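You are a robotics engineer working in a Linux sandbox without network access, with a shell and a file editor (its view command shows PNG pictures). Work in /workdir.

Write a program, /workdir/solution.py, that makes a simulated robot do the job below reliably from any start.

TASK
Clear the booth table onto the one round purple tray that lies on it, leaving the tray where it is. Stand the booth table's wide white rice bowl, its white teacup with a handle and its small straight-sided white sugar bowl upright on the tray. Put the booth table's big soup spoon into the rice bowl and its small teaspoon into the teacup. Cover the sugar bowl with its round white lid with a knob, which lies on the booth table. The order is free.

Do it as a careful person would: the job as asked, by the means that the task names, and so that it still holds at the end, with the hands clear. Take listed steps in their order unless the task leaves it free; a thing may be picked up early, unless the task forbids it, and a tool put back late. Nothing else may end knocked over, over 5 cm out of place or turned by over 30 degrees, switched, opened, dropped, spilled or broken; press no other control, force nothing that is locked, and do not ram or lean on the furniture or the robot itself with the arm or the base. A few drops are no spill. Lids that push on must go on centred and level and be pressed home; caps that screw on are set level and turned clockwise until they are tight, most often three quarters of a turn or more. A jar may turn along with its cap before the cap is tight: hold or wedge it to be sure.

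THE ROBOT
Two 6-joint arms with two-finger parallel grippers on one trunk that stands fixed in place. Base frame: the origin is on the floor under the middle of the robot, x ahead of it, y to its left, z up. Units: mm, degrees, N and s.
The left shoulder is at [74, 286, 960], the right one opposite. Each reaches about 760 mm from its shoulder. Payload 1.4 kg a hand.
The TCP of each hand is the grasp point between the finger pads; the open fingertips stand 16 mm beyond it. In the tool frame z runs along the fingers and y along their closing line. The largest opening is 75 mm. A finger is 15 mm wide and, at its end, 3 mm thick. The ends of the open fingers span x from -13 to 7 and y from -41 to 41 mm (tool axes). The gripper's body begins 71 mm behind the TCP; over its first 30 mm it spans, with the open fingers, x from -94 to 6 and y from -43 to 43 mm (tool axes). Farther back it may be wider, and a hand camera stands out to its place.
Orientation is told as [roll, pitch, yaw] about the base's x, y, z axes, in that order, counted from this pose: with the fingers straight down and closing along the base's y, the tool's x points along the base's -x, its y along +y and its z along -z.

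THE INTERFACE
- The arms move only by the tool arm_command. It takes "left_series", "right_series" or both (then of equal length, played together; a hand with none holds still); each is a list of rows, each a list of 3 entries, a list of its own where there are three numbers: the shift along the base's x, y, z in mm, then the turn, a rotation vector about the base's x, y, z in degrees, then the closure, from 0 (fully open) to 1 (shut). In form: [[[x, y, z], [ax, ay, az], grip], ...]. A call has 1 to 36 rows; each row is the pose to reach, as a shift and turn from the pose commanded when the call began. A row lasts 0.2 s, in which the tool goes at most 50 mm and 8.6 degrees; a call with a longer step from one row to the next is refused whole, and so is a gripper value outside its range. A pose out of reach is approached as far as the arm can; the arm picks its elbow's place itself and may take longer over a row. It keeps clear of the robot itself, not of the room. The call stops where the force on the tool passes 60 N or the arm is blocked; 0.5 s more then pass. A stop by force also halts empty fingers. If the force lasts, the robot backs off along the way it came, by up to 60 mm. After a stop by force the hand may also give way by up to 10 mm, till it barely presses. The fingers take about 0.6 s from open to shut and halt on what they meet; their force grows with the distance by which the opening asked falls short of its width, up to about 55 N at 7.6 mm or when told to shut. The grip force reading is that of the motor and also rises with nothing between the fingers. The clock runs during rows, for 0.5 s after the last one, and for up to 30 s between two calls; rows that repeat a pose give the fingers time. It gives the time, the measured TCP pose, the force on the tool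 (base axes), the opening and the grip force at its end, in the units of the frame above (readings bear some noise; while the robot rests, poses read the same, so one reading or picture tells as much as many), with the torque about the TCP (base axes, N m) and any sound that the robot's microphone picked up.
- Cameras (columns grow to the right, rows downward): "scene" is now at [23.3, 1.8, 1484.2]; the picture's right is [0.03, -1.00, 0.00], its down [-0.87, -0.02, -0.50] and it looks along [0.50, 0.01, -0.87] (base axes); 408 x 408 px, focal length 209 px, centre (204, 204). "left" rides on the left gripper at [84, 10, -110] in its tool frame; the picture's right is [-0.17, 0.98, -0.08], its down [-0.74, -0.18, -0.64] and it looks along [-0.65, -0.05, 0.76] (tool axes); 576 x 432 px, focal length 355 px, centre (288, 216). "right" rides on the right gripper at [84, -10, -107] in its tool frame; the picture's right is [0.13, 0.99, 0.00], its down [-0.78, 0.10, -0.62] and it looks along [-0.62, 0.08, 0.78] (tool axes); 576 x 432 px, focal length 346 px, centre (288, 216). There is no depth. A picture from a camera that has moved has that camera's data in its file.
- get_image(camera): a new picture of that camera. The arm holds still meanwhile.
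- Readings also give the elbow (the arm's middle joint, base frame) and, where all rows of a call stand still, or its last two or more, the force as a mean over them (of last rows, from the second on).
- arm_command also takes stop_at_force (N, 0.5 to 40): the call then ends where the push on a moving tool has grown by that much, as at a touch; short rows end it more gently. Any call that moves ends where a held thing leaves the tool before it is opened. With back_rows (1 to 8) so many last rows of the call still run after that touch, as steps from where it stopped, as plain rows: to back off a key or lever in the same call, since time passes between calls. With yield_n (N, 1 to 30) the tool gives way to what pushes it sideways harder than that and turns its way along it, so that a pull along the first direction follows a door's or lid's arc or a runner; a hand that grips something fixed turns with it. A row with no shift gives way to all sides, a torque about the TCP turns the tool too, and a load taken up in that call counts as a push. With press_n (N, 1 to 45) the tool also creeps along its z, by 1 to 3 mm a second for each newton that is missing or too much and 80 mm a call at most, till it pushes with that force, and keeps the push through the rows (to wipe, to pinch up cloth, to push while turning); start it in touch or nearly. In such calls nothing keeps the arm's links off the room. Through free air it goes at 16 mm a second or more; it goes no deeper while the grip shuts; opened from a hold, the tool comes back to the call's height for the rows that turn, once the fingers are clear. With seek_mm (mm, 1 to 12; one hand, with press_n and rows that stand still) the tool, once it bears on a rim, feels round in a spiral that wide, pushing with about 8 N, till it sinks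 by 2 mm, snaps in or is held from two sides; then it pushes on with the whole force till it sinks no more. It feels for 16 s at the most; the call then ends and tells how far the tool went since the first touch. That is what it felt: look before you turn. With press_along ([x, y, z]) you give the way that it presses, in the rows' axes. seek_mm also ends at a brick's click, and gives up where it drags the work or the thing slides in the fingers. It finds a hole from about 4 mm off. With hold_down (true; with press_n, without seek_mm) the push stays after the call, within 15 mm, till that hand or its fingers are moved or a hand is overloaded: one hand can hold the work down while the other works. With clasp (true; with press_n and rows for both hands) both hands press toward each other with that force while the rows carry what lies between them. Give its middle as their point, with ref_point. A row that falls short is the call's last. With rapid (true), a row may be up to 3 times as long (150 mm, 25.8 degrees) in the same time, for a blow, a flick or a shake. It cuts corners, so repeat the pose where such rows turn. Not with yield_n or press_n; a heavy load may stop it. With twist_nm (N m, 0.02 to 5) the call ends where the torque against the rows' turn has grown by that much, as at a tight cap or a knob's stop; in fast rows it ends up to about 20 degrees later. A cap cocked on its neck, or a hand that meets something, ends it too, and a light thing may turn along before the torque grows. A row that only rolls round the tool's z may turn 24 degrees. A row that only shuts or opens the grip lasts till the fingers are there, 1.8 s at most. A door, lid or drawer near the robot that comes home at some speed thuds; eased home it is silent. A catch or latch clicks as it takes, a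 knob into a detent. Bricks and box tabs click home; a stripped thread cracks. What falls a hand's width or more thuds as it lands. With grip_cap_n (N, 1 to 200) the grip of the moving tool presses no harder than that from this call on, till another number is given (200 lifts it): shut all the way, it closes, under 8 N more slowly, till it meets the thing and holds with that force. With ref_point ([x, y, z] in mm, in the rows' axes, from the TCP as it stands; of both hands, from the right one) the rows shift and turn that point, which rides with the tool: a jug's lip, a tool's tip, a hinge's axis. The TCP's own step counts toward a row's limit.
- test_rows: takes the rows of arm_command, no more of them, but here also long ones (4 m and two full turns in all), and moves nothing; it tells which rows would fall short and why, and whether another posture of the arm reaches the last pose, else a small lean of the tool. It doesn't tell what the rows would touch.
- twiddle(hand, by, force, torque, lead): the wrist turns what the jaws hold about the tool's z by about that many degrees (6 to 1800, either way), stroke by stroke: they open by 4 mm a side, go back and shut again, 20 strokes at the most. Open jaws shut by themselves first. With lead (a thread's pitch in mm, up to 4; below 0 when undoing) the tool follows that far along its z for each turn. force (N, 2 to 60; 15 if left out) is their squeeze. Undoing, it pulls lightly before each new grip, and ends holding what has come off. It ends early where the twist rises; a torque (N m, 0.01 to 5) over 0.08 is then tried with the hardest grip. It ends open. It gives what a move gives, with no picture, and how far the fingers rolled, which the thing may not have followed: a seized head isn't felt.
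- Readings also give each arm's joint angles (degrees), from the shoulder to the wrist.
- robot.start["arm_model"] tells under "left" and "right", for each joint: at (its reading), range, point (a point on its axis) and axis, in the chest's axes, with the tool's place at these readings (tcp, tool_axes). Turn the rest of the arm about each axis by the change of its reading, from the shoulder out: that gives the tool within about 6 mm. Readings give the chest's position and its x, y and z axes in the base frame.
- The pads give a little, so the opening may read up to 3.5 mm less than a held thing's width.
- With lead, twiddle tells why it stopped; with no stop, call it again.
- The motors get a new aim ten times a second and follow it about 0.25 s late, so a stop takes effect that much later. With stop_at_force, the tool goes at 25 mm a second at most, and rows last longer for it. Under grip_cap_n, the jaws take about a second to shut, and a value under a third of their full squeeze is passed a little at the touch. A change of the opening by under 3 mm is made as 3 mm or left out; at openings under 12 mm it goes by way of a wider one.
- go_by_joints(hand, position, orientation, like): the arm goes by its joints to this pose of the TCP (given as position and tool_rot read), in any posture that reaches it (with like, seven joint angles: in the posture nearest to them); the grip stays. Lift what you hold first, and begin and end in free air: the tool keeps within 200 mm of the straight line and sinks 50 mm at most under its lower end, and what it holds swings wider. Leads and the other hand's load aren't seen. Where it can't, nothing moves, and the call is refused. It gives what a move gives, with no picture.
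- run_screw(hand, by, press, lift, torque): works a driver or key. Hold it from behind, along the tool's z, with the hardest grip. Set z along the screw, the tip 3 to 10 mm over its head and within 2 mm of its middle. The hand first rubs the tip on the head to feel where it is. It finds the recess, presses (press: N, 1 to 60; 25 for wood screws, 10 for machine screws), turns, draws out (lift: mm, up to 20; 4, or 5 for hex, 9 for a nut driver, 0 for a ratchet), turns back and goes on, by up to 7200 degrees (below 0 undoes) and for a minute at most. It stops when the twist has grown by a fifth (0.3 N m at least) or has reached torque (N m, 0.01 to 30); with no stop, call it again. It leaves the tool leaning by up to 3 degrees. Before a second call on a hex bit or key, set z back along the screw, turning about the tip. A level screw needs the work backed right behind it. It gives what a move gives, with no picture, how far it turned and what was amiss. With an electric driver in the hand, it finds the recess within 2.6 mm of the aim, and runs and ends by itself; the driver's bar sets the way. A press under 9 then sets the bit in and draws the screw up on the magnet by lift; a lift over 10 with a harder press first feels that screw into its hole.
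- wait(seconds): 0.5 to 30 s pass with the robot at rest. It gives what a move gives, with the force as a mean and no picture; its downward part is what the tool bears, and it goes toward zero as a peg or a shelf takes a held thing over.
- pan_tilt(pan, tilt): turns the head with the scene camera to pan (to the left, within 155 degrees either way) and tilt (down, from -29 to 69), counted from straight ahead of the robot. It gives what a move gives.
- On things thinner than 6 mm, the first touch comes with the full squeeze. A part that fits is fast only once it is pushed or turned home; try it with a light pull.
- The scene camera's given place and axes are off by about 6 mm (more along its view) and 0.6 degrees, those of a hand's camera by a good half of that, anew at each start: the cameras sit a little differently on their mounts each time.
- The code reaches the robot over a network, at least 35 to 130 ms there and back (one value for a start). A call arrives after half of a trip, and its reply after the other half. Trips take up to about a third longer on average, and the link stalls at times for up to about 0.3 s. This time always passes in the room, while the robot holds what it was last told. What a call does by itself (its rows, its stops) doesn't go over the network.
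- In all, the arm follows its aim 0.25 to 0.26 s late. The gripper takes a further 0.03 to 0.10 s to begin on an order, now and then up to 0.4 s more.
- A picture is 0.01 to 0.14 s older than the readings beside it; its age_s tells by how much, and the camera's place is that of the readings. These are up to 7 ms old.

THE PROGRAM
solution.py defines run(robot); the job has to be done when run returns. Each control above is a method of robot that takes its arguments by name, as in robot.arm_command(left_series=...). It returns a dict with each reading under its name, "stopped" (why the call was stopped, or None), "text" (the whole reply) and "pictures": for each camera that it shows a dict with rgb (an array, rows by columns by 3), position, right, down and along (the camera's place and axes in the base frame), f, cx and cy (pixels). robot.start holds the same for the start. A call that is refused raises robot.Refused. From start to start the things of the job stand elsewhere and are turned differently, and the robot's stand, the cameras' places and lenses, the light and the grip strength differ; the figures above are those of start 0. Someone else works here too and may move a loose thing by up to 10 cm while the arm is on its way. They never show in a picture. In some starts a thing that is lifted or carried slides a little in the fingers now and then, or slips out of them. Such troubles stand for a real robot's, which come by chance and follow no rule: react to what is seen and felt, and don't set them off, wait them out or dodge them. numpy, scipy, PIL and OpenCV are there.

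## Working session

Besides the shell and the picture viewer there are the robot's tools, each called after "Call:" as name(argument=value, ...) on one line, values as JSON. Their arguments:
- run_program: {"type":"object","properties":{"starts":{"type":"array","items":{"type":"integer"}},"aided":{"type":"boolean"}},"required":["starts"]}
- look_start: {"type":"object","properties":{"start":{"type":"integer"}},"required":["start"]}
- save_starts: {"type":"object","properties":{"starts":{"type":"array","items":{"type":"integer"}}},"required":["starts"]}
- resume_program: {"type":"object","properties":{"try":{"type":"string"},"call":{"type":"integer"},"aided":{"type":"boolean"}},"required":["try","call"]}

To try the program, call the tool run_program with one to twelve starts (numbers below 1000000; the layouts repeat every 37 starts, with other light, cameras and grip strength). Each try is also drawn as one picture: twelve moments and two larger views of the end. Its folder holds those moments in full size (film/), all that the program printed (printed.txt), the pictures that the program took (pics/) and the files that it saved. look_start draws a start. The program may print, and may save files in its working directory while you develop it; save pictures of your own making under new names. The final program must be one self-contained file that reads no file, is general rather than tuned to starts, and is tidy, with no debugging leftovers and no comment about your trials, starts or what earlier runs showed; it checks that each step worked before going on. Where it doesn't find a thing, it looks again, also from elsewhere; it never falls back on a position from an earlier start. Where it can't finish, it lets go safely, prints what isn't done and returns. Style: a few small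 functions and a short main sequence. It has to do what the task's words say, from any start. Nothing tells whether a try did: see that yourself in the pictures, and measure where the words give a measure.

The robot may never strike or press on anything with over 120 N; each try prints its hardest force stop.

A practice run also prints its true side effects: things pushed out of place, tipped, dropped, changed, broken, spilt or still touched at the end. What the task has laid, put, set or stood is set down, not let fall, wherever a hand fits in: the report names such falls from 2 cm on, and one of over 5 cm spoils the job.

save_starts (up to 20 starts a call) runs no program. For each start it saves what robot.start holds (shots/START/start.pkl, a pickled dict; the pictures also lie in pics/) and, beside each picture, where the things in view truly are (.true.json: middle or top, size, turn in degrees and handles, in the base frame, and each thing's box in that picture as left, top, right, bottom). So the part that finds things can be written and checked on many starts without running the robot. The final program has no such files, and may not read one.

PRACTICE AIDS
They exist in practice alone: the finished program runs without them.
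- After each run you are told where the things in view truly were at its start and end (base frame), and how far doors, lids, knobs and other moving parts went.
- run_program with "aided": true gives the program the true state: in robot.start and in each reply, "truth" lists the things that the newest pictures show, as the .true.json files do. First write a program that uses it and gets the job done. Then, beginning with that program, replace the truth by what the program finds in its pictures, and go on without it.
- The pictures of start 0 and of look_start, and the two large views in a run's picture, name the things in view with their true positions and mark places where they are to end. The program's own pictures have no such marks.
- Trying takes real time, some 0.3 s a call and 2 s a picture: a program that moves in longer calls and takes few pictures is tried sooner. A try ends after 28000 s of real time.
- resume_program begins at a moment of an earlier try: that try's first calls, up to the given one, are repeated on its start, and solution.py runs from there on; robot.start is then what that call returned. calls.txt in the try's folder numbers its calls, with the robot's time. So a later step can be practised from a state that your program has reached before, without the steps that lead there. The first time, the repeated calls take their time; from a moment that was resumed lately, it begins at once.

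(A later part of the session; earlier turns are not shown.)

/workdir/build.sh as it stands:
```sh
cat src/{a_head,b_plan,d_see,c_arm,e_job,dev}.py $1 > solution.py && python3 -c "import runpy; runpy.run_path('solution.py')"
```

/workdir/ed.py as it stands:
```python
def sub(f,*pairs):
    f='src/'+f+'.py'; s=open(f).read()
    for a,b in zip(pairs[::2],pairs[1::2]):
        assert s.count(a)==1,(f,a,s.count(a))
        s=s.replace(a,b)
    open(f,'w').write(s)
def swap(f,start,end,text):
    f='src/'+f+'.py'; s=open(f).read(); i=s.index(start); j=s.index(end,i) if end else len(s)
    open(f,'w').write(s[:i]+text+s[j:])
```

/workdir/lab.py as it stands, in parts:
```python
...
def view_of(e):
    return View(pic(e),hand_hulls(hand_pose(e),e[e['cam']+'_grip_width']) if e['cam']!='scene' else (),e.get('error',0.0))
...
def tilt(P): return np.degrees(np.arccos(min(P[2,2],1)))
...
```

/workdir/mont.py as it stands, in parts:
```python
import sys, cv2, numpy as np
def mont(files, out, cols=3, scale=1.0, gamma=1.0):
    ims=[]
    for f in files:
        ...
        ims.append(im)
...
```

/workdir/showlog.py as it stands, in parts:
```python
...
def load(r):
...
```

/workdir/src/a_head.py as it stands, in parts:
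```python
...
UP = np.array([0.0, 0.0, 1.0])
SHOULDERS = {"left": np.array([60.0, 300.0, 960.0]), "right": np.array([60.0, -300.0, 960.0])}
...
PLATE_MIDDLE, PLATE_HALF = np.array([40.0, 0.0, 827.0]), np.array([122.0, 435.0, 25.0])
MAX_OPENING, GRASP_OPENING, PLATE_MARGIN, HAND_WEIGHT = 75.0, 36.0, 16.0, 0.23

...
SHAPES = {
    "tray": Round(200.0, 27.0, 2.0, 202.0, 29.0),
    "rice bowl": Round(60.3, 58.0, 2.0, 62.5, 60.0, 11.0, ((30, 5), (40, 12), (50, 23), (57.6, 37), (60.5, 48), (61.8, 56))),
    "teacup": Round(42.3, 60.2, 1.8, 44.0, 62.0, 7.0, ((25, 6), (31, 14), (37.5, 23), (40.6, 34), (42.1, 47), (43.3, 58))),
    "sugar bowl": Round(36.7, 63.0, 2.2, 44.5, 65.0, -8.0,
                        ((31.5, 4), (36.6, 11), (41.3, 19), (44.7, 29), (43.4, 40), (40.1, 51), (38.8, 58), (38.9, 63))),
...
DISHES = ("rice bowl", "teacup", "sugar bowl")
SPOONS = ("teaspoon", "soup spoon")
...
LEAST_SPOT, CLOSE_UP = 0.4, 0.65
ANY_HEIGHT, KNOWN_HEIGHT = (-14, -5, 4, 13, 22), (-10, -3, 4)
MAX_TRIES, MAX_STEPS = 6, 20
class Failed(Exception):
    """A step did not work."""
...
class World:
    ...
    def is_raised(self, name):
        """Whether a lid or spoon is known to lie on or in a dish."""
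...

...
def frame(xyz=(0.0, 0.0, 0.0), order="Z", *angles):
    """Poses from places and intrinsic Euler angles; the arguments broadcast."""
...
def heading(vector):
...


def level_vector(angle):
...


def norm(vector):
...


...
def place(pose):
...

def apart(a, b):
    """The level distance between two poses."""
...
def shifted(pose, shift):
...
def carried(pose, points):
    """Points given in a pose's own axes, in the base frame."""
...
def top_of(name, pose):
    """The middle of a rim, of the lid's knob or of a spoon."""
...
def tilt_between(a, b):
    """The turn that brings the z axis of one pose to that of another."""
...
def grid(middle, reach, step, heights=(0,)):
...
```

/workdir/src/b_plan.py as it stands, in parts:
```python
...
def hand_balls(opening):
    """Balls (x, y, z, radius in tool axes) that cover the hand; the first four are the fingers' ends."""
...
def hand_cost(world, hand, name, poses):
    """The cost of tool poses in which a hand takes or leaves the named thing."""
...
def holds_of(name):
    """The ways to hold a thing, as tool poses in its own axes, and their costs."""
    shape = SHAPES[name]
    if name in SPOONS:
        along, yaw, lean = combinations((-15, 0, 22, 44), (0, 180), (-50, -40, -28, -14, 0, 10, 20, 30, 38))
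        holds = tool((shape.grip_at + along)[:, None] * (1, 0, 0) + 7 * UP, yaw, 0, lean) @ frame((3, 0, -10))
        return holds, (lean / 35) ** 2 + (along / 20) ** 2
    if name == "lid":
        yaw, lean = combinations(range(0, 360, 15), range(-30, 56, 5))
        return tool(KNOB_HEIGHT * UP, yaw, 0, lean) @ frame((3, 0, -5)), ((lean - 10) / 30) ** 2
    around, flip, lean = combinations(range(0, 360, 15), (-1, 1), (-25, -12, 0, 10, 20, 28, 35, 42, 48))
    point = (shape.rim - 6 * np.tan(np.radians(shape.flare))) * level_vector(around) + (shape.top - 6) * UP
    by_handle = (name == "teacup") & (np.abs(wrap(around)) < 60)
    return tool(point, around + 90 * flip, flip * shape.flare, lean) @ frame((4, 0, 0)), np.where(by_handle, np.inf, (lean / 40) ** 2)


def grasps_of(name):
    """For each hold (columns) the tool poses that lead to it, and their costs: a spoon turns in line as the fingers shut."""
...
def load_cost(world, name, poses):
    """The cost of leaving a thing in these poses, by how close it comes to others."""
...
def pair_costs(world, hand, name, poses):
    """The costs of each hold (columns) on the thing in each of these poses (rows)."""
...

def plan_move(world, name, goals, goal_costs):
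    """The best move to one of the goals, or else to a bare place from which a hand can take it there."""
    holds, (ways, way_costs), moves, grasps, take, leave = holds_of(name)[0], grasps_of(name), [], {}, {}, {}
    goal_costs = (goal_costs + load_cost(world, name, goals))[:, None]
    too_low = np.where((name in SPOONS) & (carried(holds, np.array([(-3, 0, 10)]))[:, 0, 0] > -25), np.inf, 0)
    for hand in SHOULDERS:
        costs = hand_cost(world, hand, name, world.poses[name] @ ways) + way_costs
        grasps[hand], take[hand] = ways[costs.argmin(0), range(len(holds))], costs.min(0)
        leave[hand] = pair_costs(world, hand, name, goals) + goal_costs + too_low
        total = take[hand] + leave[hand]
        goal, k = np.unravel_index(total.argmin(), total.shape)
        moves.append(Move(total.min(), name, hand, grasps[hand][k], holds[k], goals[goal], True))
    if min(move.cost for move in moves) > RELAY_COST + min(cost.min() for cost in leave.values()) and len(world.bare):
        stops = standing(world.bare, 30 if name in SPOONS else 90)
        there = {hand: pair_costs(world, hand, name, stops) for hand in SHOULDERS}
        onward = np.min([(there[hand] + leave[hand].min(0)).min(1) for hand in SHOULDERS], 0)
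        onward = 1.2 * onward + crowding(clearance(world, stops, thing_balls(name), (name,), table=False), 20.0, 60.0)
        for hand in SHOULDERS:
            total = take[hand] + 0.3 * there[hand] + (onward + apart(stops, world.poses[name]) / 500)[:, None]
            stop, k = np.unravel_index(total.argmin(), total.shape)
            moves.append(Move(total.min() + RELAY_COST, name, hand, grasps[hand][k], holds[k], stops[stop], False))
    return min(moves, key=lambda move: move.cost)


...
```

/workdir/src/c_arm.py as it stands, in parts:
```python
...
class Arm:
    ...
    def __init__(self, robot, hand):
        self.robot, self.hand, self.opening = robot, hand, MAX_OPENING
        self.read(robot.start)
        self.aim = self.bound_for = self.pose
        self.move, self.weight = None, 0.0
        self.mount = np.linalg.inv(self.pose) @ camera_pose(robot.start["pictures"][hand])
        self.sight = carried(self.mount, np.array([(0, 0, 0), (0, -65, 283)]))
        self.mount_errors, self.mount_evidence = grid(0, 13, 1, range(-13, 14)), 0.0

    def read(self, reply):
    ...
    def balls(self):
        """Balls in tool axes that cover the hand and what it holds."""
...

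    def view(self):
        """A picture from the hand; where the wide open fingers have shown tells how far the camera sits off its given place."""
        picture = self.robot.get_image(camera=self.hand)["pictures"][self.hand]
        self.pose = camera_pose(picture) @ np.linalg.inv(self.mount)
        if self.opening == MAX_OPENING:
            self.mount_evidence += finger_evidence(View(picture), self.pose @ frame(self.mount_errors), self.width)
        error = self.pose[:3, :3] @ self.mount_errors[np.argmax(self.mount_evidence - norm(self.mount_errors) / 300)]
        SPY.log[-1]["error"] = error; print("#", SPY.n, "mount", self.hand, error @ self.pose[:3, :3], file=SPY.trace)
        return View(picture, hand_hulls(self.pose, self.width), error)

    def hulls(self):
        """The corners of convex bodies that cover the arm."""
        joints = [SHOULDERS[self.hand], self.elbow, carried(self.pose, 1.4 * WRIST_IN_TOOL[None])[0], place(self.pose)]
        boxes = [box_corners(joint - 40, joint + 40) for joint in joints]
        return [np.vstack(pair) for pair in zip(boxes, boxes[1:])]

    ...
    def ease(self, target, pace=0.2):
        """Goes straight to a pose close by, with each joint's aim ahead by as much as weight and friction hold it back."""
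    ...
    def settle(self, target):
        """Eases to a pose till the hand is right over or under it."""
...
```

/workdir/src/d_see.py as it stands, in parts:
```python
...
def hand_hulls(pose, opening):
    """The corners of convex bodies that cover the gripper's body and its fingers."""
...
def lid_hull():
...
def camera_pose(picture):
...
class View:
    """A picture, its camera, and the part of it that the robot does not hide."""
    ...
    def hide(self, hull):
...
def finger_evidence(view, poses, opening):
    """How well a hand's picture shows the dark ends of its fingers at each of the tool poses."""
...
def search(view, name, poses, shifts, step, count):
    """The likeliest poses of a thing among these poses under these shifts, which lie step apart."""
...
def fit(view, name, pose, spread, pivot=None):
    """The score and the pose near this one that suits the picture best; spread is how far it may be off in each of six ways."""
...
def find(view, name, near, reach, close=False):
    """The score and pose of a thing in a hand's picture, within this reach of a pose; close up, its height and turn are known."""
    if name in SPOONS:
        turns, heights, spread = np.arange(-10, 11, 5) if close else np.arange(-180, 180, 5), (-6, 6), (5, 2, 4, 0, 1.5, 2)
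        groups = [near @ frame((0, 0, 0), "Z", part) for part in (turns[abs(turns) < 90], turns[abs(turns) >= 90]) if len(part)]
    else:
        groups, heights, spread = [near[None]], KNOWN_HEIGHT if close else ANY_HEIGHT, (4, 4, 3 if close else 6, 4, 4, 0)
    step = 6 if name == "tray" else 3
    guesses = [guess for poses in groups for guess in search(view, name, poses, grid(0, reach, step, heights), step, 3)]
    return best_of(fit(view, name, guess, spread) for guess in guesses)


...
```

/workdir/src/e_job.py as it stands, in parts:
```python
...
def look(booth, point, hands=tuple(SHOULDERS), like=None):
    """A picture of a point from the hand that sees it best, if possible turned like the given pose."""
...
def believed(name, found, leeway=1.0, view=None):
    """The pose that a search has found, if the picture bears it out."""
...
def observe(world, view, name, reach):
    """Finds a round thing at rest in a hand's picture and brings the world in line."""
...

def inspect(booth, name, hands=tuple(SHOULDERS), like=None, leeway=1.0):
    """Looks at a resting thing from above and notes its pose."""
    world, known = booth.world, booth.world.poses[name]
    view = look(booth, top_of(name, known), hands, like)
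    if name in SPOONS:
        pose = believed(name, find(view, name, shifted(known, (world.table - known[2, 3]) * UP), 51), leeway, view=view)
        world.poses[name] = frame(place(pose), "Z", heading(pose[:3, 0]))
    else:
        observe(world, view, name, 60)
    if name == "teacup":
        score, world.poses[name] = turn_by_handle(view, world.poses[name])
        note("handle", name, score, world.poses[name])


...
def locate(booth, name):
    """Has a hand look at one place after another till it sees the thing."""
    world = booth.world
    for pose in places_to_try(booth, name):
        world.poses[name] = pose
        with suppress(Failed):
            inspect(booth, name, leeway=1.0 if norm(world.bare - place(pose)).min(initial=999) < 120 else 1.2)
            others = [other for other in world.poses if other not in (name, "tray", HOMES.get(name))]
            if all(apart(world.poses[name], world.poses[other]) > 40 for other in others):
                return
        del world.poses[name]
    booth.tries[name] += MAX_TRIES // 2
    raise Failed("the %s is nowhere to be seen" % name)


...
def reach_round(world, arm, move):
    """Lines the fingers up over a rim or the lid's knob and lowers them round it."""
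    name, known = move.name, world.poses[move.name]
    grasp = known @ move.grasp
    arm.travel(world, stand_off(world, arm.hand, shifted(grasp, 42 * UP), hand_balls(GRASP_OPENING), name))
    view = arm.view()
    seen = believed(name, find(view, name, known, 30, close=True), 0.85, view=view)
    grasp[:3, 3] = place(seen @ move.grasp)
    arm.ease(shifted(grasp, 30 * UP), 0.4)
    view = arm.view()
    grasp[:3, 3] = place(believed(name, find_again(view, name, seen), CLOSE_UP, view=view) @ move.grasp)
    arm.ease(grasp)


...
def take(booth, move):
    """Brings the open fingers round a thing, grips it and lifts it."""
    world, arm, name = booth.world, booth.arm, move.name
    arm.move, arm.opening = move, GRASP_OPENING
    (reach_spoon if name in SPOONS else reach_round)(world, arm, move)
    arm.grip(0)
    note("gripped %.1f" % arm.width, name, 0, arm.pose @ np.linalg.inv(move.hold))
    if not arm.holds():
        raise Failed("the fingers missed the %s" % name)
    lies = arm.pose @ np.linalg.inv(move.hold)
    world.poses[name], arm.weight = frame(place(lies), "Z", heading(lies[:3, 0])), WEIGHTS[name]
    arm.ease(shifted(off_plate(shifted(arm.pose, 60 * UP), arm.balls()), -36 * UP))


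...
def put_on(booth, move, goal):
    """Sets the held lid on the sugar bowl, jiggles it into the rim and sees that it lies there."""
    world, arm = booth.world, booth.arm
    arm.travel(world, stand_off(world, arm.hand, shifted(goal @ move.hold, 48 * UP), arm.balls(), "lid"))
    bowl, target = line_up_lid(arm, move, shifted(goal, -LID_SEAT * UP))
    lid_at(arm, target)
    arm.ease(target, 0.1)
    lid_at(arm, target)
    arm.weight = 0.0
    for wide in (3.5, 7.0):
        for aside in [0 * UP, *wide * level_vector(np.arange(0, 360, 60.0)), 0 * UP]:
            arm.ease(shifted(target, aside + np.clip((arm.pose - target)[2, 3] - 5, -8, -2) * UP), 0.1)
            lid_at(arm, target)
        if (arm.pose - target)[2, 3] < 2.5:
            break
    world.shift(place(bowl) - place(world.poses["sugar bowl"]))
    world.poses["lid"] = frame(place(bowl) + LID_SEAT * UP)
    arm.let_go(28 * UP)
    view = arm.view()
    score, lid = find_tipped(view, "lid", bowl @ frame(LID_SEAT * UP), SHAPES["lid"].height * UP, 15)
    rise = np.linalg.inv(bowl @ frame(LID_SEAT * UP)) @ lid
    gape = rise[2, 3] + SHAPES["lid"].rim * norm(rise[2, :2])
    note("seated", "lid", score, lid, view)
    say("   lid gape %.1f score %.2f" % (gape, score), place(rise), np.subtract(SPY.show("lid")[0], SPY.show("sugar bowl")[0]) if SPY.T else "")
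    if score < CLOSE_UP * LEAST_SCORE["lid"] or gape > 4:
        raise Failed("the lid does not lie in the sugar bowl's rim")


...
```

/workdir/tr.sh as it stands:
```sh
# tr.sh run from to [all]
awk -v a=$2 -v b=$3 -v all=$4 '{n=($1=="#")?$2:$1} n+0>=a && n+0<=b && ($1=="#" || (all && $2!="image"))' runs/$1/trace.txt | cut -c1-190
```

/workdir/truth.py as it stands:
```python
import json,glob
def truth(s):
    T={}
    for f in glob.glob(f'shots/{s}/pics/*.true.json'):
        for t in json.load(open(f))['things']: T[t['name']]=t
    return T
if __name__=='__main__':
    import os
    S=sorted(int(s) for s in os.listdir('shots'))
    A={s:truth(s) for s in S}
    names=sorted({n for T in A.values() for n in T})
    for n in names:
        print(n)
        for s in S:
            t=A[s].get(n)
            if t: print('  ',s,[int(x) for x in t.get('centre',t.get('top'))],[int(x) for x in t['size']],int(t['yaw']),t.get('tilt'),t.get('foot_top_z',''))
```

View /workdir/v/a.png

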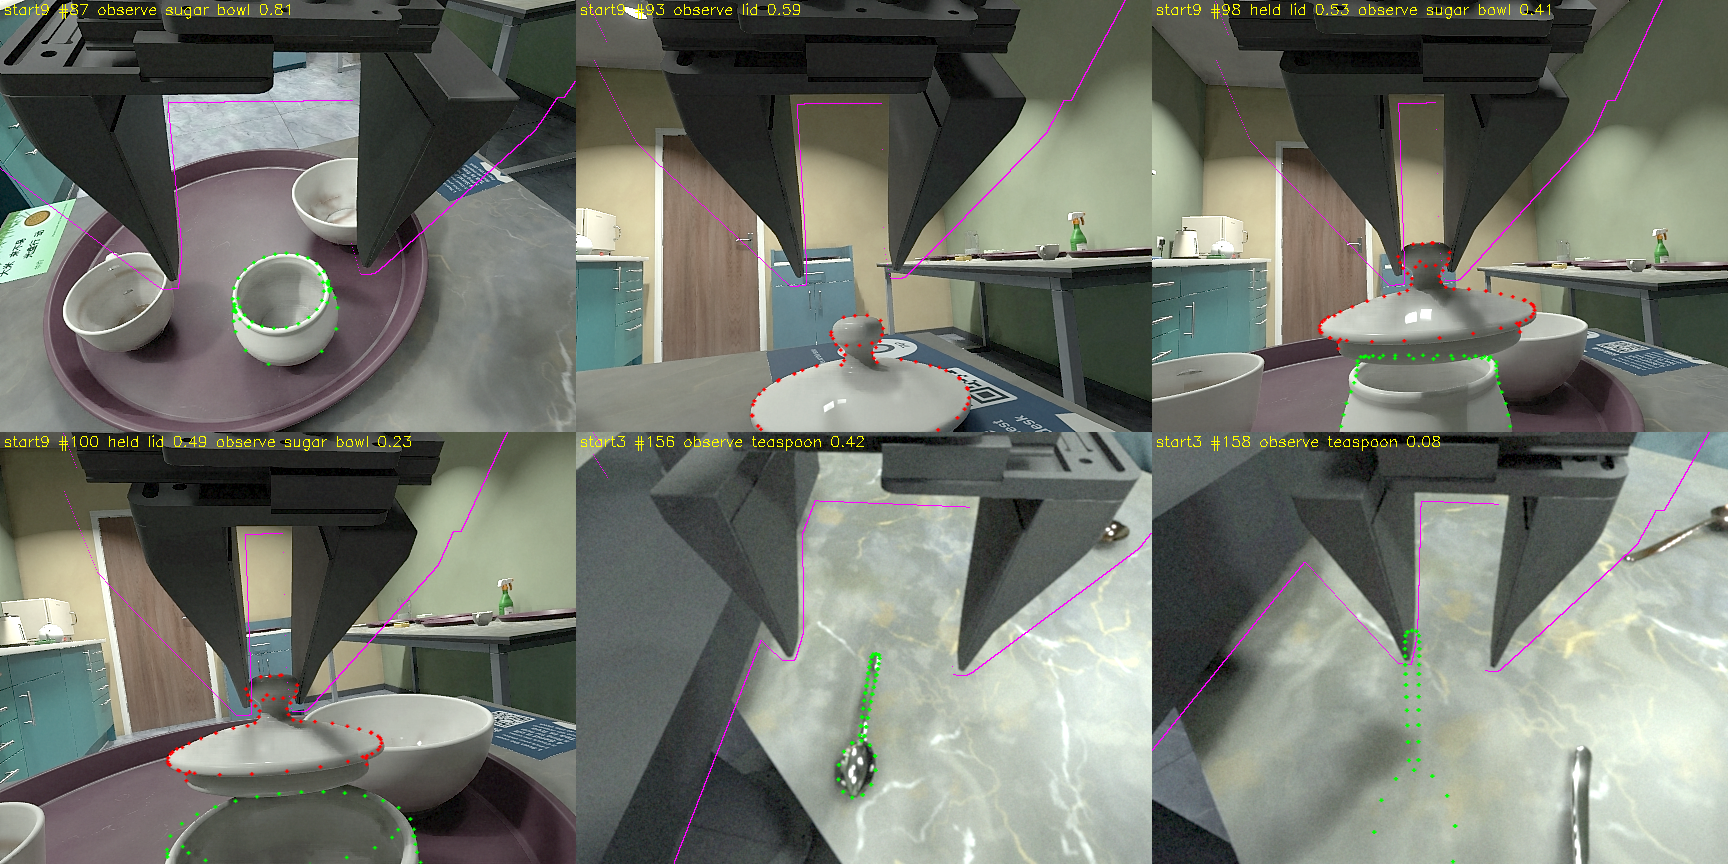

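```bash
cd /workdir && cat > t_tilt.py <<'E'
from lab import *
# tilt statistics of all round fits
A=[]
for r in sorted(glob.glob('runs/01[78]_*')+glob.glob('runs/02*')):
    for e in load(r):
        for n,P,s,w in e.get('found',[]):
            if w=='observe' and n in DISHES+('tray',) and s>0.5: A.append(tilt(P))
print(len(A),np.percentile(A,[50,75,90,97,100]))
L=load('runs/020_start9'); e=[e for e in L if e['n']==98][0]; v=view_of(e); v.hide(carried(e['found'][0][1],lid_hull()))
near=frame((539,515,760))
for g in search(v,'sugar bowl',near[None],grid(0,30,3,KNOWN_HEIGHT),3,3):
    for t in (4,2.5,2):
        s,P=fit(v,'sugar bowl',g,(4,4,3,t,t,0)); print(place(g),t,'%.2f'%s,top_of('sugar bowl',P),tilt_between(np.eye(4),P))
E
python3 t_tilt.py
```

```text
240 [2.5 3.4 3.9 4.6 7.5]
[530. 512. 757.] 4 0.39 [528.3 513.1 820.7] [ 0.8  0.1 -0. ]
[530. 512. 757.] 2.5 0.39 [528.7 512.9 820.5] [ 0.9 -0.   0. ]
[530. 512. 757.] 2 0.38 [528.6 513.  820.6] [ 0.9  0.2 -0. ]
[542. 512. 750.] 4 0.38 [529.3 512.8 820.4] [ 1.2  0.2 -0. ]
[542. 512. 750.] 2.5 0.39 [529.1 513.  820.5] [ 0.8  0.3 -0. ]
[542. 512. 750.] 2 0.39 [528.8 513.  820.5] [ 0.8  0.2 -0. ]
[542. 512. 764.] 4 0.56 [539.1 512.6 824.8] [ 0.3  0.3 -0. ]
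[542. 512. 764.] 2.5 0.56 [539.2 512.5 824.7] [ 0.4  0.3 -0. ]
[542. 512. 764.] 2 0.56 [538.9 512.6 824.7] [ 0.3  0.5 -0. ]
```

```bash
cd /workdir && cat > e21.py <<'E'
from ed import *
sub('a_head','(-10, -3, 4)','range(-12, 13, 3)',
 'MAX_OPENING, GRASP_OPENING, PLATE_MARGIN, HAND_WEIGHT = 75.0, 36.0, 16.0, 0.23','MAX_OPENING, KNOB_OPENING, GRASP_OPENING, PLATE_MARGIN, HAND_WEIGHT = 75.0, 48.0, 36.0, 16.0, 0.23')
sub('d_see','3 if close else 6, 4, 4, 0)','3 if close else 6, 2.5, 2.5, 0)')
swap('c_arm','    def view(self):','    def hulls','''    def pose_in(self, picture):
        """Takes the pose that goes with a picture; where it shows the open fingers tells how far the camera sits off its place."""
        self.pose = camera_pose(picture) @ np.linalg.inv(self.mount)
        if self.opening == MAX_OPENING:
            self.mount_evidence += finger_evidence(View(picture), self.pose @ frame(self.mount_errors), self.width) ** 3

    def view(self):
        picture = self.robot.get_image(camera=self.hand)["pictures"][self.hand]
        self.pose_in(picture)
        error = self.pose[:3, :3] @ self.mount_errors[self.mount_evidence.argmax()]
        SPY.log[-1]["error"] = error; print("#", SPY.n, "mount", self.hand, error @ self.pose[:3, :3], file=SPY.trace)
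        return View(picture, hand_hulls(self.pose, self.width), error)

''')
sub('c_arm','''        self.mount_errors, self.mount_evidence = grid(0, 13, 1, range(-13, 14)), 0.0
''','''        self.mount_errors = grid(0, 13, 1, range(-13, 14))
        self.mount_evidence = -(norm(self.mount_errors) / 50) ** 2
        self.pose_in(robot.start["pictures"][hand])
''')
sub('b_plan','frame((3, 0, -5)), ((lean','frame((1.5, 0, -5)), ((lean')
swap('b_plan','def plan_move(','        total = take[hand] + leave[hand]','''def best_grasps(world, hand, name):
    """For each hold the best grasp and its cost; a thing that seems just out of reach is tried all the same."""
    (grasps, grasp_costs), pose = grasps_of(name), world.poses[name]
    for nearer in (0, 12, 24):
        supposed = shifted(pose, nearer * level_vector(heading(SHOULDERS[hand] - place(pose))))
        costs = hand_cost(world, hand, name, supposed @ grasps) + grasp_costs + nearer
        if np.isfinite(costs.min()):
            break
    return grasps[costs.argmin(0), range(costs.shape[1])], costs.min(0)


def seating_costs(name, holds):
    """A spoon held near its head takes the fingers into its dish, and a hand that leans far cannot see under the lid."""
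    if name in SPOONS:
        return np.where(carried(holds, np.array([(-3, 0, 10)]))[:, 0, 0] > -25, np.inf, 0)
    return 16 * np.maximum(-holds[:, 2, 0] - 0.57, 0) * (name == "lid")


def plan_move(world, name, goals, goal_costs):
    """The best move to one of the goals, or else to a bare place from which a hand can take it there."""
    holds, moves, grasps, take, leave = holds_of(name)[0], [], {}, {}, {}
    goal_costs = (goal_costs + load_cost(world, name, goals))[:, None]
    for hand in SHOULDERS:
        grasps[hand], take[hand] = best_grasps(world, hand, name)
        leave[hand] = pair_costs(world, hand, name, goals) + goal_costs + seating_costs(name, holds)
''')
swap('e_job','def inspect(','    if name == "teacup":','''def observe_spoon(world, view, name, leeway):
    """Finds a spoon on the table in a hand's picture, unless the other spoon's outline suits it better."""
    near = shifted(world.poses[name], (world.table - world.poses[name][2, 3]) * UP)
    found = {spoon: find(view, spoon, near, 51) for spoon in SPOONS if spoon == name or not world.is_raised(spoon)}
    pose = believed(name, found[name], leeway, view=view)
    shown = max(found, key=lambda spoon: found[spoon][0] * SHAPES[spoon].length ** 0.25 * (apart(found[spoon][1], pose) < 35))
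    world.poses[shown] = frame(place(found[shown][1]), "Z", heading(found[shown][1][:3, 0]))
    if shown != name:
        del world.poses[name]
        raise Failed("the %s lies where the %s should be" % (shown, name))


def inspect(booth, name, hands=tuple(SHOULDERS), like=None, leeway=1.0):
    """Looks at a resting thing from above and notes its pose."""
    world = booth.world
    view = look(booth, top_of(name, world.poses[name]), hands, like)
    if name in SPOONS:
        observe_spoon(world, view, name, leeway)
    else:
        observe(world, view, name, 60)
''')
sub('e_job','''        del world.poses[name]
    booth.tries''','''        world.poses.pop(name, None)
    booth.tries''',
'''hand_balls(GRASP_OPENING), name))
    view = arm.view()
    seen''','''arm.balls(), name))
    view = arm.view()
    seen''',
'''    arm.ease(grasp)
''','''    if apart(arm.pose, grasp) > 3:
        arm.settle(shifted(grasp, 24 * UP))
    arm.ease(grasp)
''','arm.move, arm.opening = move, GRASP_OPENING','arm.move, arm.opening = move, KNOB_OPENING if name == "lid" else GRASP_OPENING',
'or gape > 4:','or gape > 5 or norm(rise[:2, 3]) > 11:')
E
python3 e21.py && bash build.sh && cat simplan.py | head -40; sed -i 's/| cut -c1-190/| grep -v " mount " | cut -c1-190/' tr.sh
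```

```text
import sys,time,json
exec(open('src/a_head.py').read()+open('src/b_plan.py').read())
from truth import truth
NAMES={'used rice bowl':'rice bowl','used teacup':'teacup','sugar bowl':'sugar bowl','sugar bowl lid':'lid','used soup spoon':'soup spoon','teaspoon':'teaspoon','tray':'tray','serving tray':'tray'}
def world_of(T):
    z=min(t['foot_top_z'][0] for n,t in T.items() if n in NAMES and 'foot_top_z' in t); w=World()
    for n,t in T.items():
        if n in NAMES:
            c=np.array(t.get('centre',t.get('top'))); c[2]=z
            if 'cup' in n: c-=13*level_vector(t['yaw'])
            w.poses[NAMES[n]]=frame(c,'Z',t['yaw'])
    return w
def bare(w):
    P=np.vstack([place(p)+(SHAPES[n].radius if n not in SPOONS else 15)*level_vector(np.arange(0,360,45.)) for n,p in w.poses.items()])
    G=grid(place(w.poses['tray']),650,50); w.bare=G[(spatial.Delaunay(P[:,:2]).find_simplex(G[:,:2])>=0)&(norm(G-place(w.poses['tray']))>260)]
def desc(h,T): 
    a=tool_angles(T); o=place(T)-SHOULDERS[h]
    return 'r%d yaw%d side%d lean%d el%d'%(norm(o[:2]),wrap(a[0]-heading(o)),a[1],a[2],joints_of(h,T)[2])
def sim(w,verbose=True):
    todo=list(DISHES)+list(HOMES); worst=0; relays=0
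    for it in range(14):
        if not todo: break
        d=[n for n in todo if n in DISHES]
        m=plan_dish(w,d) if d else plan_move(w,todo[0],*seats_in(todo[0],w.poses[HOMES[todo[0]]]))
        if verbose or m.cost>5: print('   %-10s %-5s %5.1f %s | %s | %s | %d'%(m.name,m.hand,m.cost,'' if m.final else 'RELAY',desc(m.hand,w.poses[m.name]@m.grasp)+' at%d skew%d'%(m.hold[0,3],norm(turn_between(m.grasp,m.hold))),desc(m.hand,m.goal@m.hold),apart(m.goal,w.poses['tray'])))
        worst=max(worst,m.cost)
        if not np.isfinite(m.cost): break
        w.poses[m.name]=m.goal
        if m.final: todo.remove(m.name)
        else: relays+=1
    return worst,relays,todo
if __name__=='__main__':
    T=tool([400,100,800],30,10,20); print(np.abs(pose_of('left',joints_of('left',T))-T).max(),tool_angles(T))
    for s in eval(sys.argv[1]):
        T={}
        for k in (s,s+37,s+74): T.update(truth(k))
        if s==15: T['sugar bowl lid']={'centre':[259,-746,769],'yaw':-2}
        if s==19: T['teaspoon']={'centre':[560,200,769],'yaw':-2}
        w=world_of(T); bare(w); t=time.time()
        try: print(s,sim(w,len(sys.argv)>2),'%.1fs'%(time.time()-t))
```

```bash
cd /workdir && python3 - <<'E'
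from ed import *
sub('e_job','42 * UP), arm.balls(), name))','42 * UP), hand_balls(arm.opening), name))')
E
bash build.sh && cp -r src src_021
```

```text
(no output)
```

Call:
run_program(starts=[9,38,47,15,19,20], aided=true)

```text
start 9: the program ran to its end; ended at 899 s after 352 calls; force stops 0; side effects: none; picture: runs/021_start9/film.png
truly, at the start (base frame, mm): used rice bowl middle [631.0, 247.0, 785.0], turned 89.0 degrees; used teacup middle [475.0, 266.0, 786.0], turned 47.0 degrees; sugar bowl middle [310.0, 340.0, 788.0], turned -12.0 degrees; sugar bowl lid middle [762.0, 273.0, 774.0], turned 95.0 degrees; used soup spoon middle [310.0, 215.0, 764.0], turned 173.0 degrees
truly, at the end (base frame, mm): used rice bowl middle [668.0, 437.0, 789.0], turned 108.0 degrees; tray top [653.0, 551.0, 759.0], turned 78.0 degrees; used teacup middle [548.0, 519.0, 790.0], turned 29.0 degrees; sugar bowl middle [567.0, 637.0, 792.0], turned 76.0 degrees; sugar bowl lid middle [568.0, 636.0, 835.0], turned 164.0 degrees; used soup spoon middle [662.0, 486.0, 813.0], turned -90.0 degrees; teaspoon middle [560.0, 491.0, 813.0], turned 133.0 degrees; toothpick holder lid middle [-514.0, 498.0, 820.0], turned 95.0 degrees; toothpick holder middle [-514.0, 498.0, 787.0], turned 95.0 degrees
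70 Trouble: the sugar bowl is not where it should be
  !! 117 ['stopped in row 8 (left hand): the held thing left the tool; the commanded pose is now the measured one']
118    stayed [0.  0.3 0. ]
118 Trouble: the left arm stopped: stopped in row 8 (left hand): the held thing left the tool; the commanded pose is now the measured one
161    lid gape 0.2 score 0.74 [ 2.7 -1.8 -0.8] [ 1. -1. 43.]
197 Trouble: no clear way for the left hand
  !! 219 ["right hand out of reach, approached as far as the arm can: row 28 (row 28: the arm would meet the robot's body; short by 12.0 mm and 2.0 degrees)", 'the right forearm leant on something, up to 11 N'
220    stayed [ 1.1 -0.5  0.2]
244 Trouble: the teaspoon is nowhere to be seen
  !! 267 ["right hand out of reach, approached as far as the arm can: row 28 (row 28: the arm would meet the robot's body; short by 14.0 mm and 2.0 degrees)", 'the right forearm leant on something, up to 16 N'
268    stayed [0.7 0.5 0.1]
  !! 269 ['the right forearm leant on something, up to 5 N']
290 Trouble: the teaspoon is nowhere to be seen
  !! 312 ['stopped in row 5 (left hand): the held thing left the tool; the commanded pose is now the measured one']
313    stayed [-0.1  0.   0. ]
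313 Trouble: the left arm stopped: stopped in row 5 (left hand): the held thing left the tool; the commanded pose is now the measured one
Not done: the teaspoon is not in the teacup.
real 1143s

start 38: the program ran to its end; ended at 495 s after 242 calls; force stops 0; side effects: none; picture: runs/021_start38/film.png
truly, at the start (base frame, mm): used rice bowl middle [481.0, 14.0, 785.0], turned 119.0 degrees; tray top [726.0, -125.0, 759.0], turned 48.0 degrees; used teacup middle [370.0, -56.0, 786.0], turned 161.0 degrees; sugar bowl middle [474.0, -260.0, 787.0], turned -34.0 degrees; used soup spoon middle [438.0, 206.0, 764.0], turned -5.0 degrees; teaspoon middle [204.0, 51.0, 762.0], turned 5.0 degrees
truly, at the end (base frame, mm): used rice bowl middle [657.0, -28.0, 789.0], turned 161.0 degrees; tray top [748.0, -143.0, 759.0], turned 45.0 degrees; used teacup middle [760.0, -267.0, 790.0], turned 41.0 degrees; sugar bowl middle [646.0, -191.0, 791.0], turned -37.0 degrees; sugar bowl lid middle [647.0, -191.0, 835.0], turned 37.0 degrees; used soup spoon middle [677.0, 16.0, 812.0], turned -112.0 degrees; teaspoon middle [775.0, -255.0, 813.0], turned -145.0 degrees
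127    lid gape 0.7 score 0.73 [ 3.4  0.4 -0.1] [ 1.  0. 44.]
real 655s

start 47: the program ran to its end; ended at 491 s after 235 calls; force stops 0; side effects: none; picture: runs/021_start47/film.png
truly, at the start (base frame, mm): used rice bowl middle [446.0, -183.0, 783.0], turned -113.0 degrees; tray top [709.0, -40.0, 757.0], turned 50.0 degrees; used teacup middle [450.0, 171.0, 784.0], turned -91.0 degrees; sugar bowl middle [319.0, 57.0, 785.0], turned 56.0 degrees; sugar bowl lid middle [559.0, -287.0, 771.0], turned 38.0 degrees; used soup spoon middle [540.0, 363.0, 762.0], turned 136.0 degrees; teaspoon middle [192.0, 201.0, 760.0], turned -6.0 degrees; ordering sticker middle [559.0, -317.0, 753.0], turned -46.0 degrees
truly, at the end (base frame, mm): used rice bowl middle [601.0, 3.0, 787.0], turned -142.0 degrees; tray top [709.0, -40.0, 757.0], turned 50.0 degrees; used teacup middle [712.0, 62.0, 788.0], turned -80.0 degrees; sugar bowl middle [652.0, -134.0, 789.0], turned 11.0 degrees; sugar bowl lid middle [652.0, -135.0, 833.0], turned 8.0 degrees; used soup spoon middle [585.0, -43.0, 810.0], turned 68.0 degrees; teaspoon middle [724.0, 45.0, 811.0], turned 118.0 degrees; bamboo caddy middle [-77.0, 922.0, 773.0], turned 38.0 degrees
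122    lid gape 2.1 score 0.73 [0.7 1.6 0.5] [ 0. -1. 44.]
real 617s

start 15: the program ran to its end; ended at 743 s after 350 calls; force stops 0; side effects: none; picture: runs/021_start15/film.png
truly, at the start (base frame, mm): used rice bowl middle [257.0, -549.0, 781.0], turned -75.0 degrees; tray top [555.0, -727.0, 755.0], turned -9.0 degrees; used teacup middle [409.0, -307.0, 782.0], turned 76.0 degrees; sugar bowl middle [269.0, -337.0, 783.0], turned -105.0 degrees; used soup spoon middle [564.0, -278.0, 760.0], turned 168.0 degrees; teaspoon middle [345.0, -129.0, 758.0], turned -29.0 degrees; silk rose middle [398.0, 590.0, 860.0], turned -2.0 degrees; bud vase middle [394.0, 589.0, 819.0], turned 0.0 degrees; bamboo caddy middle [513.0, 595.0, 771.0], turned 0.0 degrees
truly, at the end (base frame, mm): used rice bowl middle [598.0, -607.0, 785.0], turned 49.0 degrees; tray top [557.0, -728.0, 755.0], turned -9.0 degrees; used teacup middle [466.0, -820.0, 786.0], turned -90.0 degrees; sugar bowl middle [460.0, -668.0, 787.0], turned -21.0 degrees; sugar bowl lid middle [459.0, -668.0, 831.0], turned 60.0 degrees; used soup spoon middle [578.0, -652.0, 808.0], turned 62.0 degrees; teaspoon middle [487.0, -831.0, 809.0], turned 135.0 degrees; silk rose middle [398.0, 590.0, 860.0], turned -2.0 degrees; bud vase middle [394.0, 589.0, 819.0], turned 0.0 degrees; bamboo caddy middle [513.0, 595.0, 771.0], turned 0.0 degrees; napkin box middle [532.0, 650.0, 781.0], turned 1.0 degrees; table number middle [641.0, 630.0, 819.0], turned 90.0 degrees
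truly, parts that move: call button slides from 0 (shut) to 3 (open) mm: -0 at the start, -0 to -0 on the way, -0 at the end
14 Trouble: the sugar bowl is not where it should be
  !! 62 ['stopped in row 36 (right hand): the held thing left the tool; the commanded pose is now the measured one']
63    stayed [ 0.1  0.1 -0.2]
63 Trouble: the right arm stopped: stopped in row 36 (right hand): the held thing left the tool; the commanded pose is now the measured one
168    lid gape 9.0 score 0.77 [ -2.4 -10.1   2.9] [ 3.  0. 49.]
168 Trouble: the lid does not lie in the sugar bowl's rim
205    lid gape -1.3 score 0.68 [ 1.3 -0.4 -2.5] [-1.  0. 44.]
  !! 224 ['stopped in row 7 (right hand): the held thing left the tool; the commanded pose is now the measured one']
225    stayed [-0.1  0.1  0. ]
225 Trouble: the right arm stopped: stopped in row 7 (right hand): the held thing left the tool; the commanded pose is now the measured one
real 994s

start 19: the program ran to its end; ended at 657 s after 314 calls; force stops 0; side effects: none; picture: runs/021_start19/film.png
truly, at the start (base frame, mm): used rice bowl middle [507.0, -229.0, 782.0], turned 44.0 degrees; tray top [763.0, -45.0, 756.0], turned 48.0 degrees; used teacup middle [454.0, 78.0, 783.0], turned -2.0 degrees; sugar bowl middle [423.0, -132.0, 785.0], turned -53.0 degrees; sugar bowl lid middle [627.0, -312.0, 771.0], turned 45.0 degrees; used soup spoon middle [306.0, 186.0, 762.0], turned -128.0 degrees
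truly, at the end (base frame, mm): used rice bowl middle [763.0, -167.0, 786.0], turned 55.0 degrees; tray top [763.0, -45.0, 756.0], turned 48.0 degrees; used teacup middle [697.0, 56.0, 787.0], turned 48.0 degrees; sugar bowl middle [644.0, -54.0, 789.0], turned -56.0 degrees; sugar bowl lid middle [645.0, -54.0, 832.0], turned 106.0 degrees; used soup spoon middle [736.0, -125.0, 810.0], turned -50.0 degrees; teaspoon middle [709.0, 23.0, 811.0], turned 135.0 degrees
38 Trouble: the teacup has moved
136    lid gape 2.3 score 0.70 [ 1.9 -1.1  0.8] [ 1.  0. 43.]
154 Trouble: the fingers missed the teaspoon
269 Trouble: the soup spoon has moved
real 843s

start 20: the program ran to its end; ended at 900 s after 350 calls; force stops 0; side effects: none; picture: runs/021_start20/film.png
truly, at the start (base frame, mm): used rice bowl middle [182.0, -631.0, 772.0], turned -140.0 degrees; tray top [496.0, -723.0, 746.0], turned -5.0 degrees; used teacup middle [204.0, -477.0, 773.0], turned 80.0 degrees; sugar bowl middle [406.0, -335.0, 774.0], turned -139.0 degrees; sugar bowl lid middle [186.0, -789.0, 760.0], turned -2.0 degrees; used soup spoon middle [516.0, -268.0, 751.0], turned -92.0 degrees; teaspoon middle [347.0, -168.0, 749.0], turned -47.0 degrees; ordering sticker middle [166.0, -813.0, 742.0], turned -87.0 degrees
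truly, at the end (base frame, mm): used rice bowl middle [387.0, -776.0, 776.0], turned -122.0 degrees; tray top [496.0, -723.0, 746.0], turned -5.0 degrees; used teacup middle [565.0, -625.0, 777.0], turned -105.0 degrees; sugar bowl middle [418.0, -614.0, 778.0], turned -13.0 degrees; sugar bowl lid middle [417.0, -614.0, 822.0], turned 134.0 degrees; used soup spoon middle [351.0, -809.0, 799.0], turned 46.0 degrees; bud vase middle [374.0, 539.0, 810.0], turned -2.0 degrees; toothpick holder lid middle [570.0, 449.0, 807.0], turned -2.0 degrees; bamboo caddy middle [494.0, 541.0, 762.0], turned -2.0 degrees; toothpick holder middle [570.0, 449.0, 774.0], turned -2.0 degrees
105 Trouble: the sugar bowl is not where it should be
155    lid gape 1.1 score 0.71 [-1.   2.1 -0.9] [-1.  0. 44.]
  !! 172 ['stopped in row 7 (right hand): the held thing left the tool; the commanded pose is now the measured one']
173    stayed [ 0.1 -0.2  0. ]
173 Trouble: the right arm stopped: stopped in row 7 (right hand): the held thing left the tool; the commanded pose is now the measured one
210 Trouble: no clear way for the right hand
  !! 231 ['left hand out of reach, approached as far as the arm can: row 8 (row 8: the arm would meet the other arm; short by 20.0 mm and 2.0 degrees)']
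232    stayed [-0.3 -0.3  0.3]
246 Trouble: the teaspoon is nowhere to be seen
  !! 267 ['left hand out of reach, approached as far as the arm can: row 8 (row 8: the arm would meet the other arm; short by 20.0 mm and 3.0 degrees)']
268    stayed [0.2 0.  0.3]
286 Trouble: the teaspoon is nowhere to be seen
  !! 306 ['stopped in row 4 (right hand): the held thing left the tool; the commanded pose is now the measured one']
307    stayed [0.  0.2 0.1]
307 Trouble: the right arm stopped: stopped in row 4 (right hand): the held thing left the tool; the commanded pose is now the measured one
Not done: the teaspoon is not in the teacup.
real 1072s
```

```bash
cd /workdir && grep -E "observe tray|MOVE| down " runs/021_start38/trace.txt | cut -c1-170; grep " mount " runs/021_start*/trace.txt | awk '{print $1,$4,$5,$6,$7,$8}' | sed 's/-0\./0./g; s/\[ /[/' | uniq -c | awk '{$1=$1};1' | sed 's/runs.021_//; s/.trace.txt:#//' | tr '\n' '|'
```

```text
# 6 MOVE sugar bowl right 0.5  [-0.  8. 28.] [-0.  8. 28.]
#   8 observe tray 0.60 [ 734.  -132.2  773.9] yaw 0 tilt [-0.3 -1.3] ([726.0, -125.0, 769.0], 48.0, 0, [755.0, 784.0])
#   29 down sugar bowl 0.00 [ 622.1 -174.4  794. ] yaw 0 tilt [ 1.3 -0.1] ([623.0, -177.0, 792.0], -35.0, 0, [759.0, 825.0])
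# 35 MOVE rice bowl right 0.6  [ 90. -11. -12.] [135. -11. -12.]
#   37 observe tray 0.47 [ 728.6 -123.8  777.6] yaw -0 tilt [ 0.7 -2.5] ([726.0, -125.0, 769.0], 48.0, 0, [755.0, 784.0])
#   59 down rice bowl 0.00 [658.7 -22.4 805.1] yaw 45 tilt [ 8.3 -2. ] ([657.0, -28.0, 790.0], 162.0, 2, [758.0, 822.0])
# 65 MOVE teacup right 2.2  [112.5   7.   48. ] [-15.   7.  48.]
#   67 observe tray 0.52 [ 762.7 -141.7  772.7] yaw -0 tilt [-0.4  0.5] ([748.0, -143.0, 769.0], 45.0, 0, [755.0, 784.0])
#   87 down teacup 0.00 [ 760.6 -263.3  797. ] yaw 30 tilt [ 0.3 -2. ] ([760.0, -260.0, 790.0], 40.0, 2, [757.0, 824.0])
# 95 MOVE lid right 0.8  [15.  0. 35.] [15.  0. 35.]
# 132 MOVE teaspoon left 6.3 RELAY [  3.5   0.  -28. ] [-90.  -0. -28.]
#   156 down teaspoon 0.00 [279.6  45.4 763.5] yaw -90 tilt [0.5 0.2] ([284.0, 48.0, 762.0], -91.0, 1, [755.0, 770.0])
# 164 MOVE teaspoon right 1.5  [90.4  0.  10. ] [ 20.5 -17.9  65.9]
#   195 down True teaspoon 0.00 [ 775.9 -253.9  827.3] yaw -134 tilt [  8.9 -58.1] ([780.0, -260.0, 821.0], -128.0, 60, [757.0, 885.0])
# 205 MOVE soup spoon left 1.8  [-6.9  0.  10. ] [-134.8   35.4  -34.7]
#   234 down True soup spoon 0.00 [671.2  12.8 824.6] yaw -104 tilt [ 13.7 -53.7] ([671.0, 12.0, 821.0], -105.0, 56, [751.0, 890.0])
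19 start15 right [-2. 3. 3.]|24 start15 right [-3. 3. 5.]|4 start15 right [-2. 3. 3.]|1 start15 right [-3. 3. 5.]|9 start15 right [-2. 3. 3.]|6 start19 right [-7. -2. 5.]|7 start19 left [-3. -1. 1.]|13 start19 right [-7. -2. 5.]|16 start19 left [-3. -1. 1.]|7 start19 right [-7. -2. 5.]|43 start20 right [2. -2. 0.]|2 start20 left [0. 4. 2.]|9 start20 right [2. -2. 0.]|1 start20 left [0. 4. 2.]|1 start20 left [1. 5. 1.]|1 start20 left [0. 5. 2.]|17 start20 right [2. -2. 0.]|25 start38 right [6. -5. -3.]|3 start38 left [-1. 3. 1.]|6 start38 right [6. -5. -3.]|5 start38 left [-1. 3. 1.]|2 start47 right [1. 4. -4.]|9 start47 right [1. 4. -5.]|5 start47 left [-1. 0. 2.]|9 start47 right [1. 4. -5.]|14 start47 left [-1. 0. 2.]|2 start9 left [-3. -1. 0.]|42 start9 left [-4. -1. 2.]|3 start9 right [-3. 0. 7.]|5 start9 left [-4. -1. 2.]|8 start9 left [-3. -1. 0.]|1 start9 left [-4. -1. 2.]|1 start9 left [-3. -1. 0.]|3 start9 right [-3. 0. 7.]|16 start9 left [-3. -1. 0.]|
```

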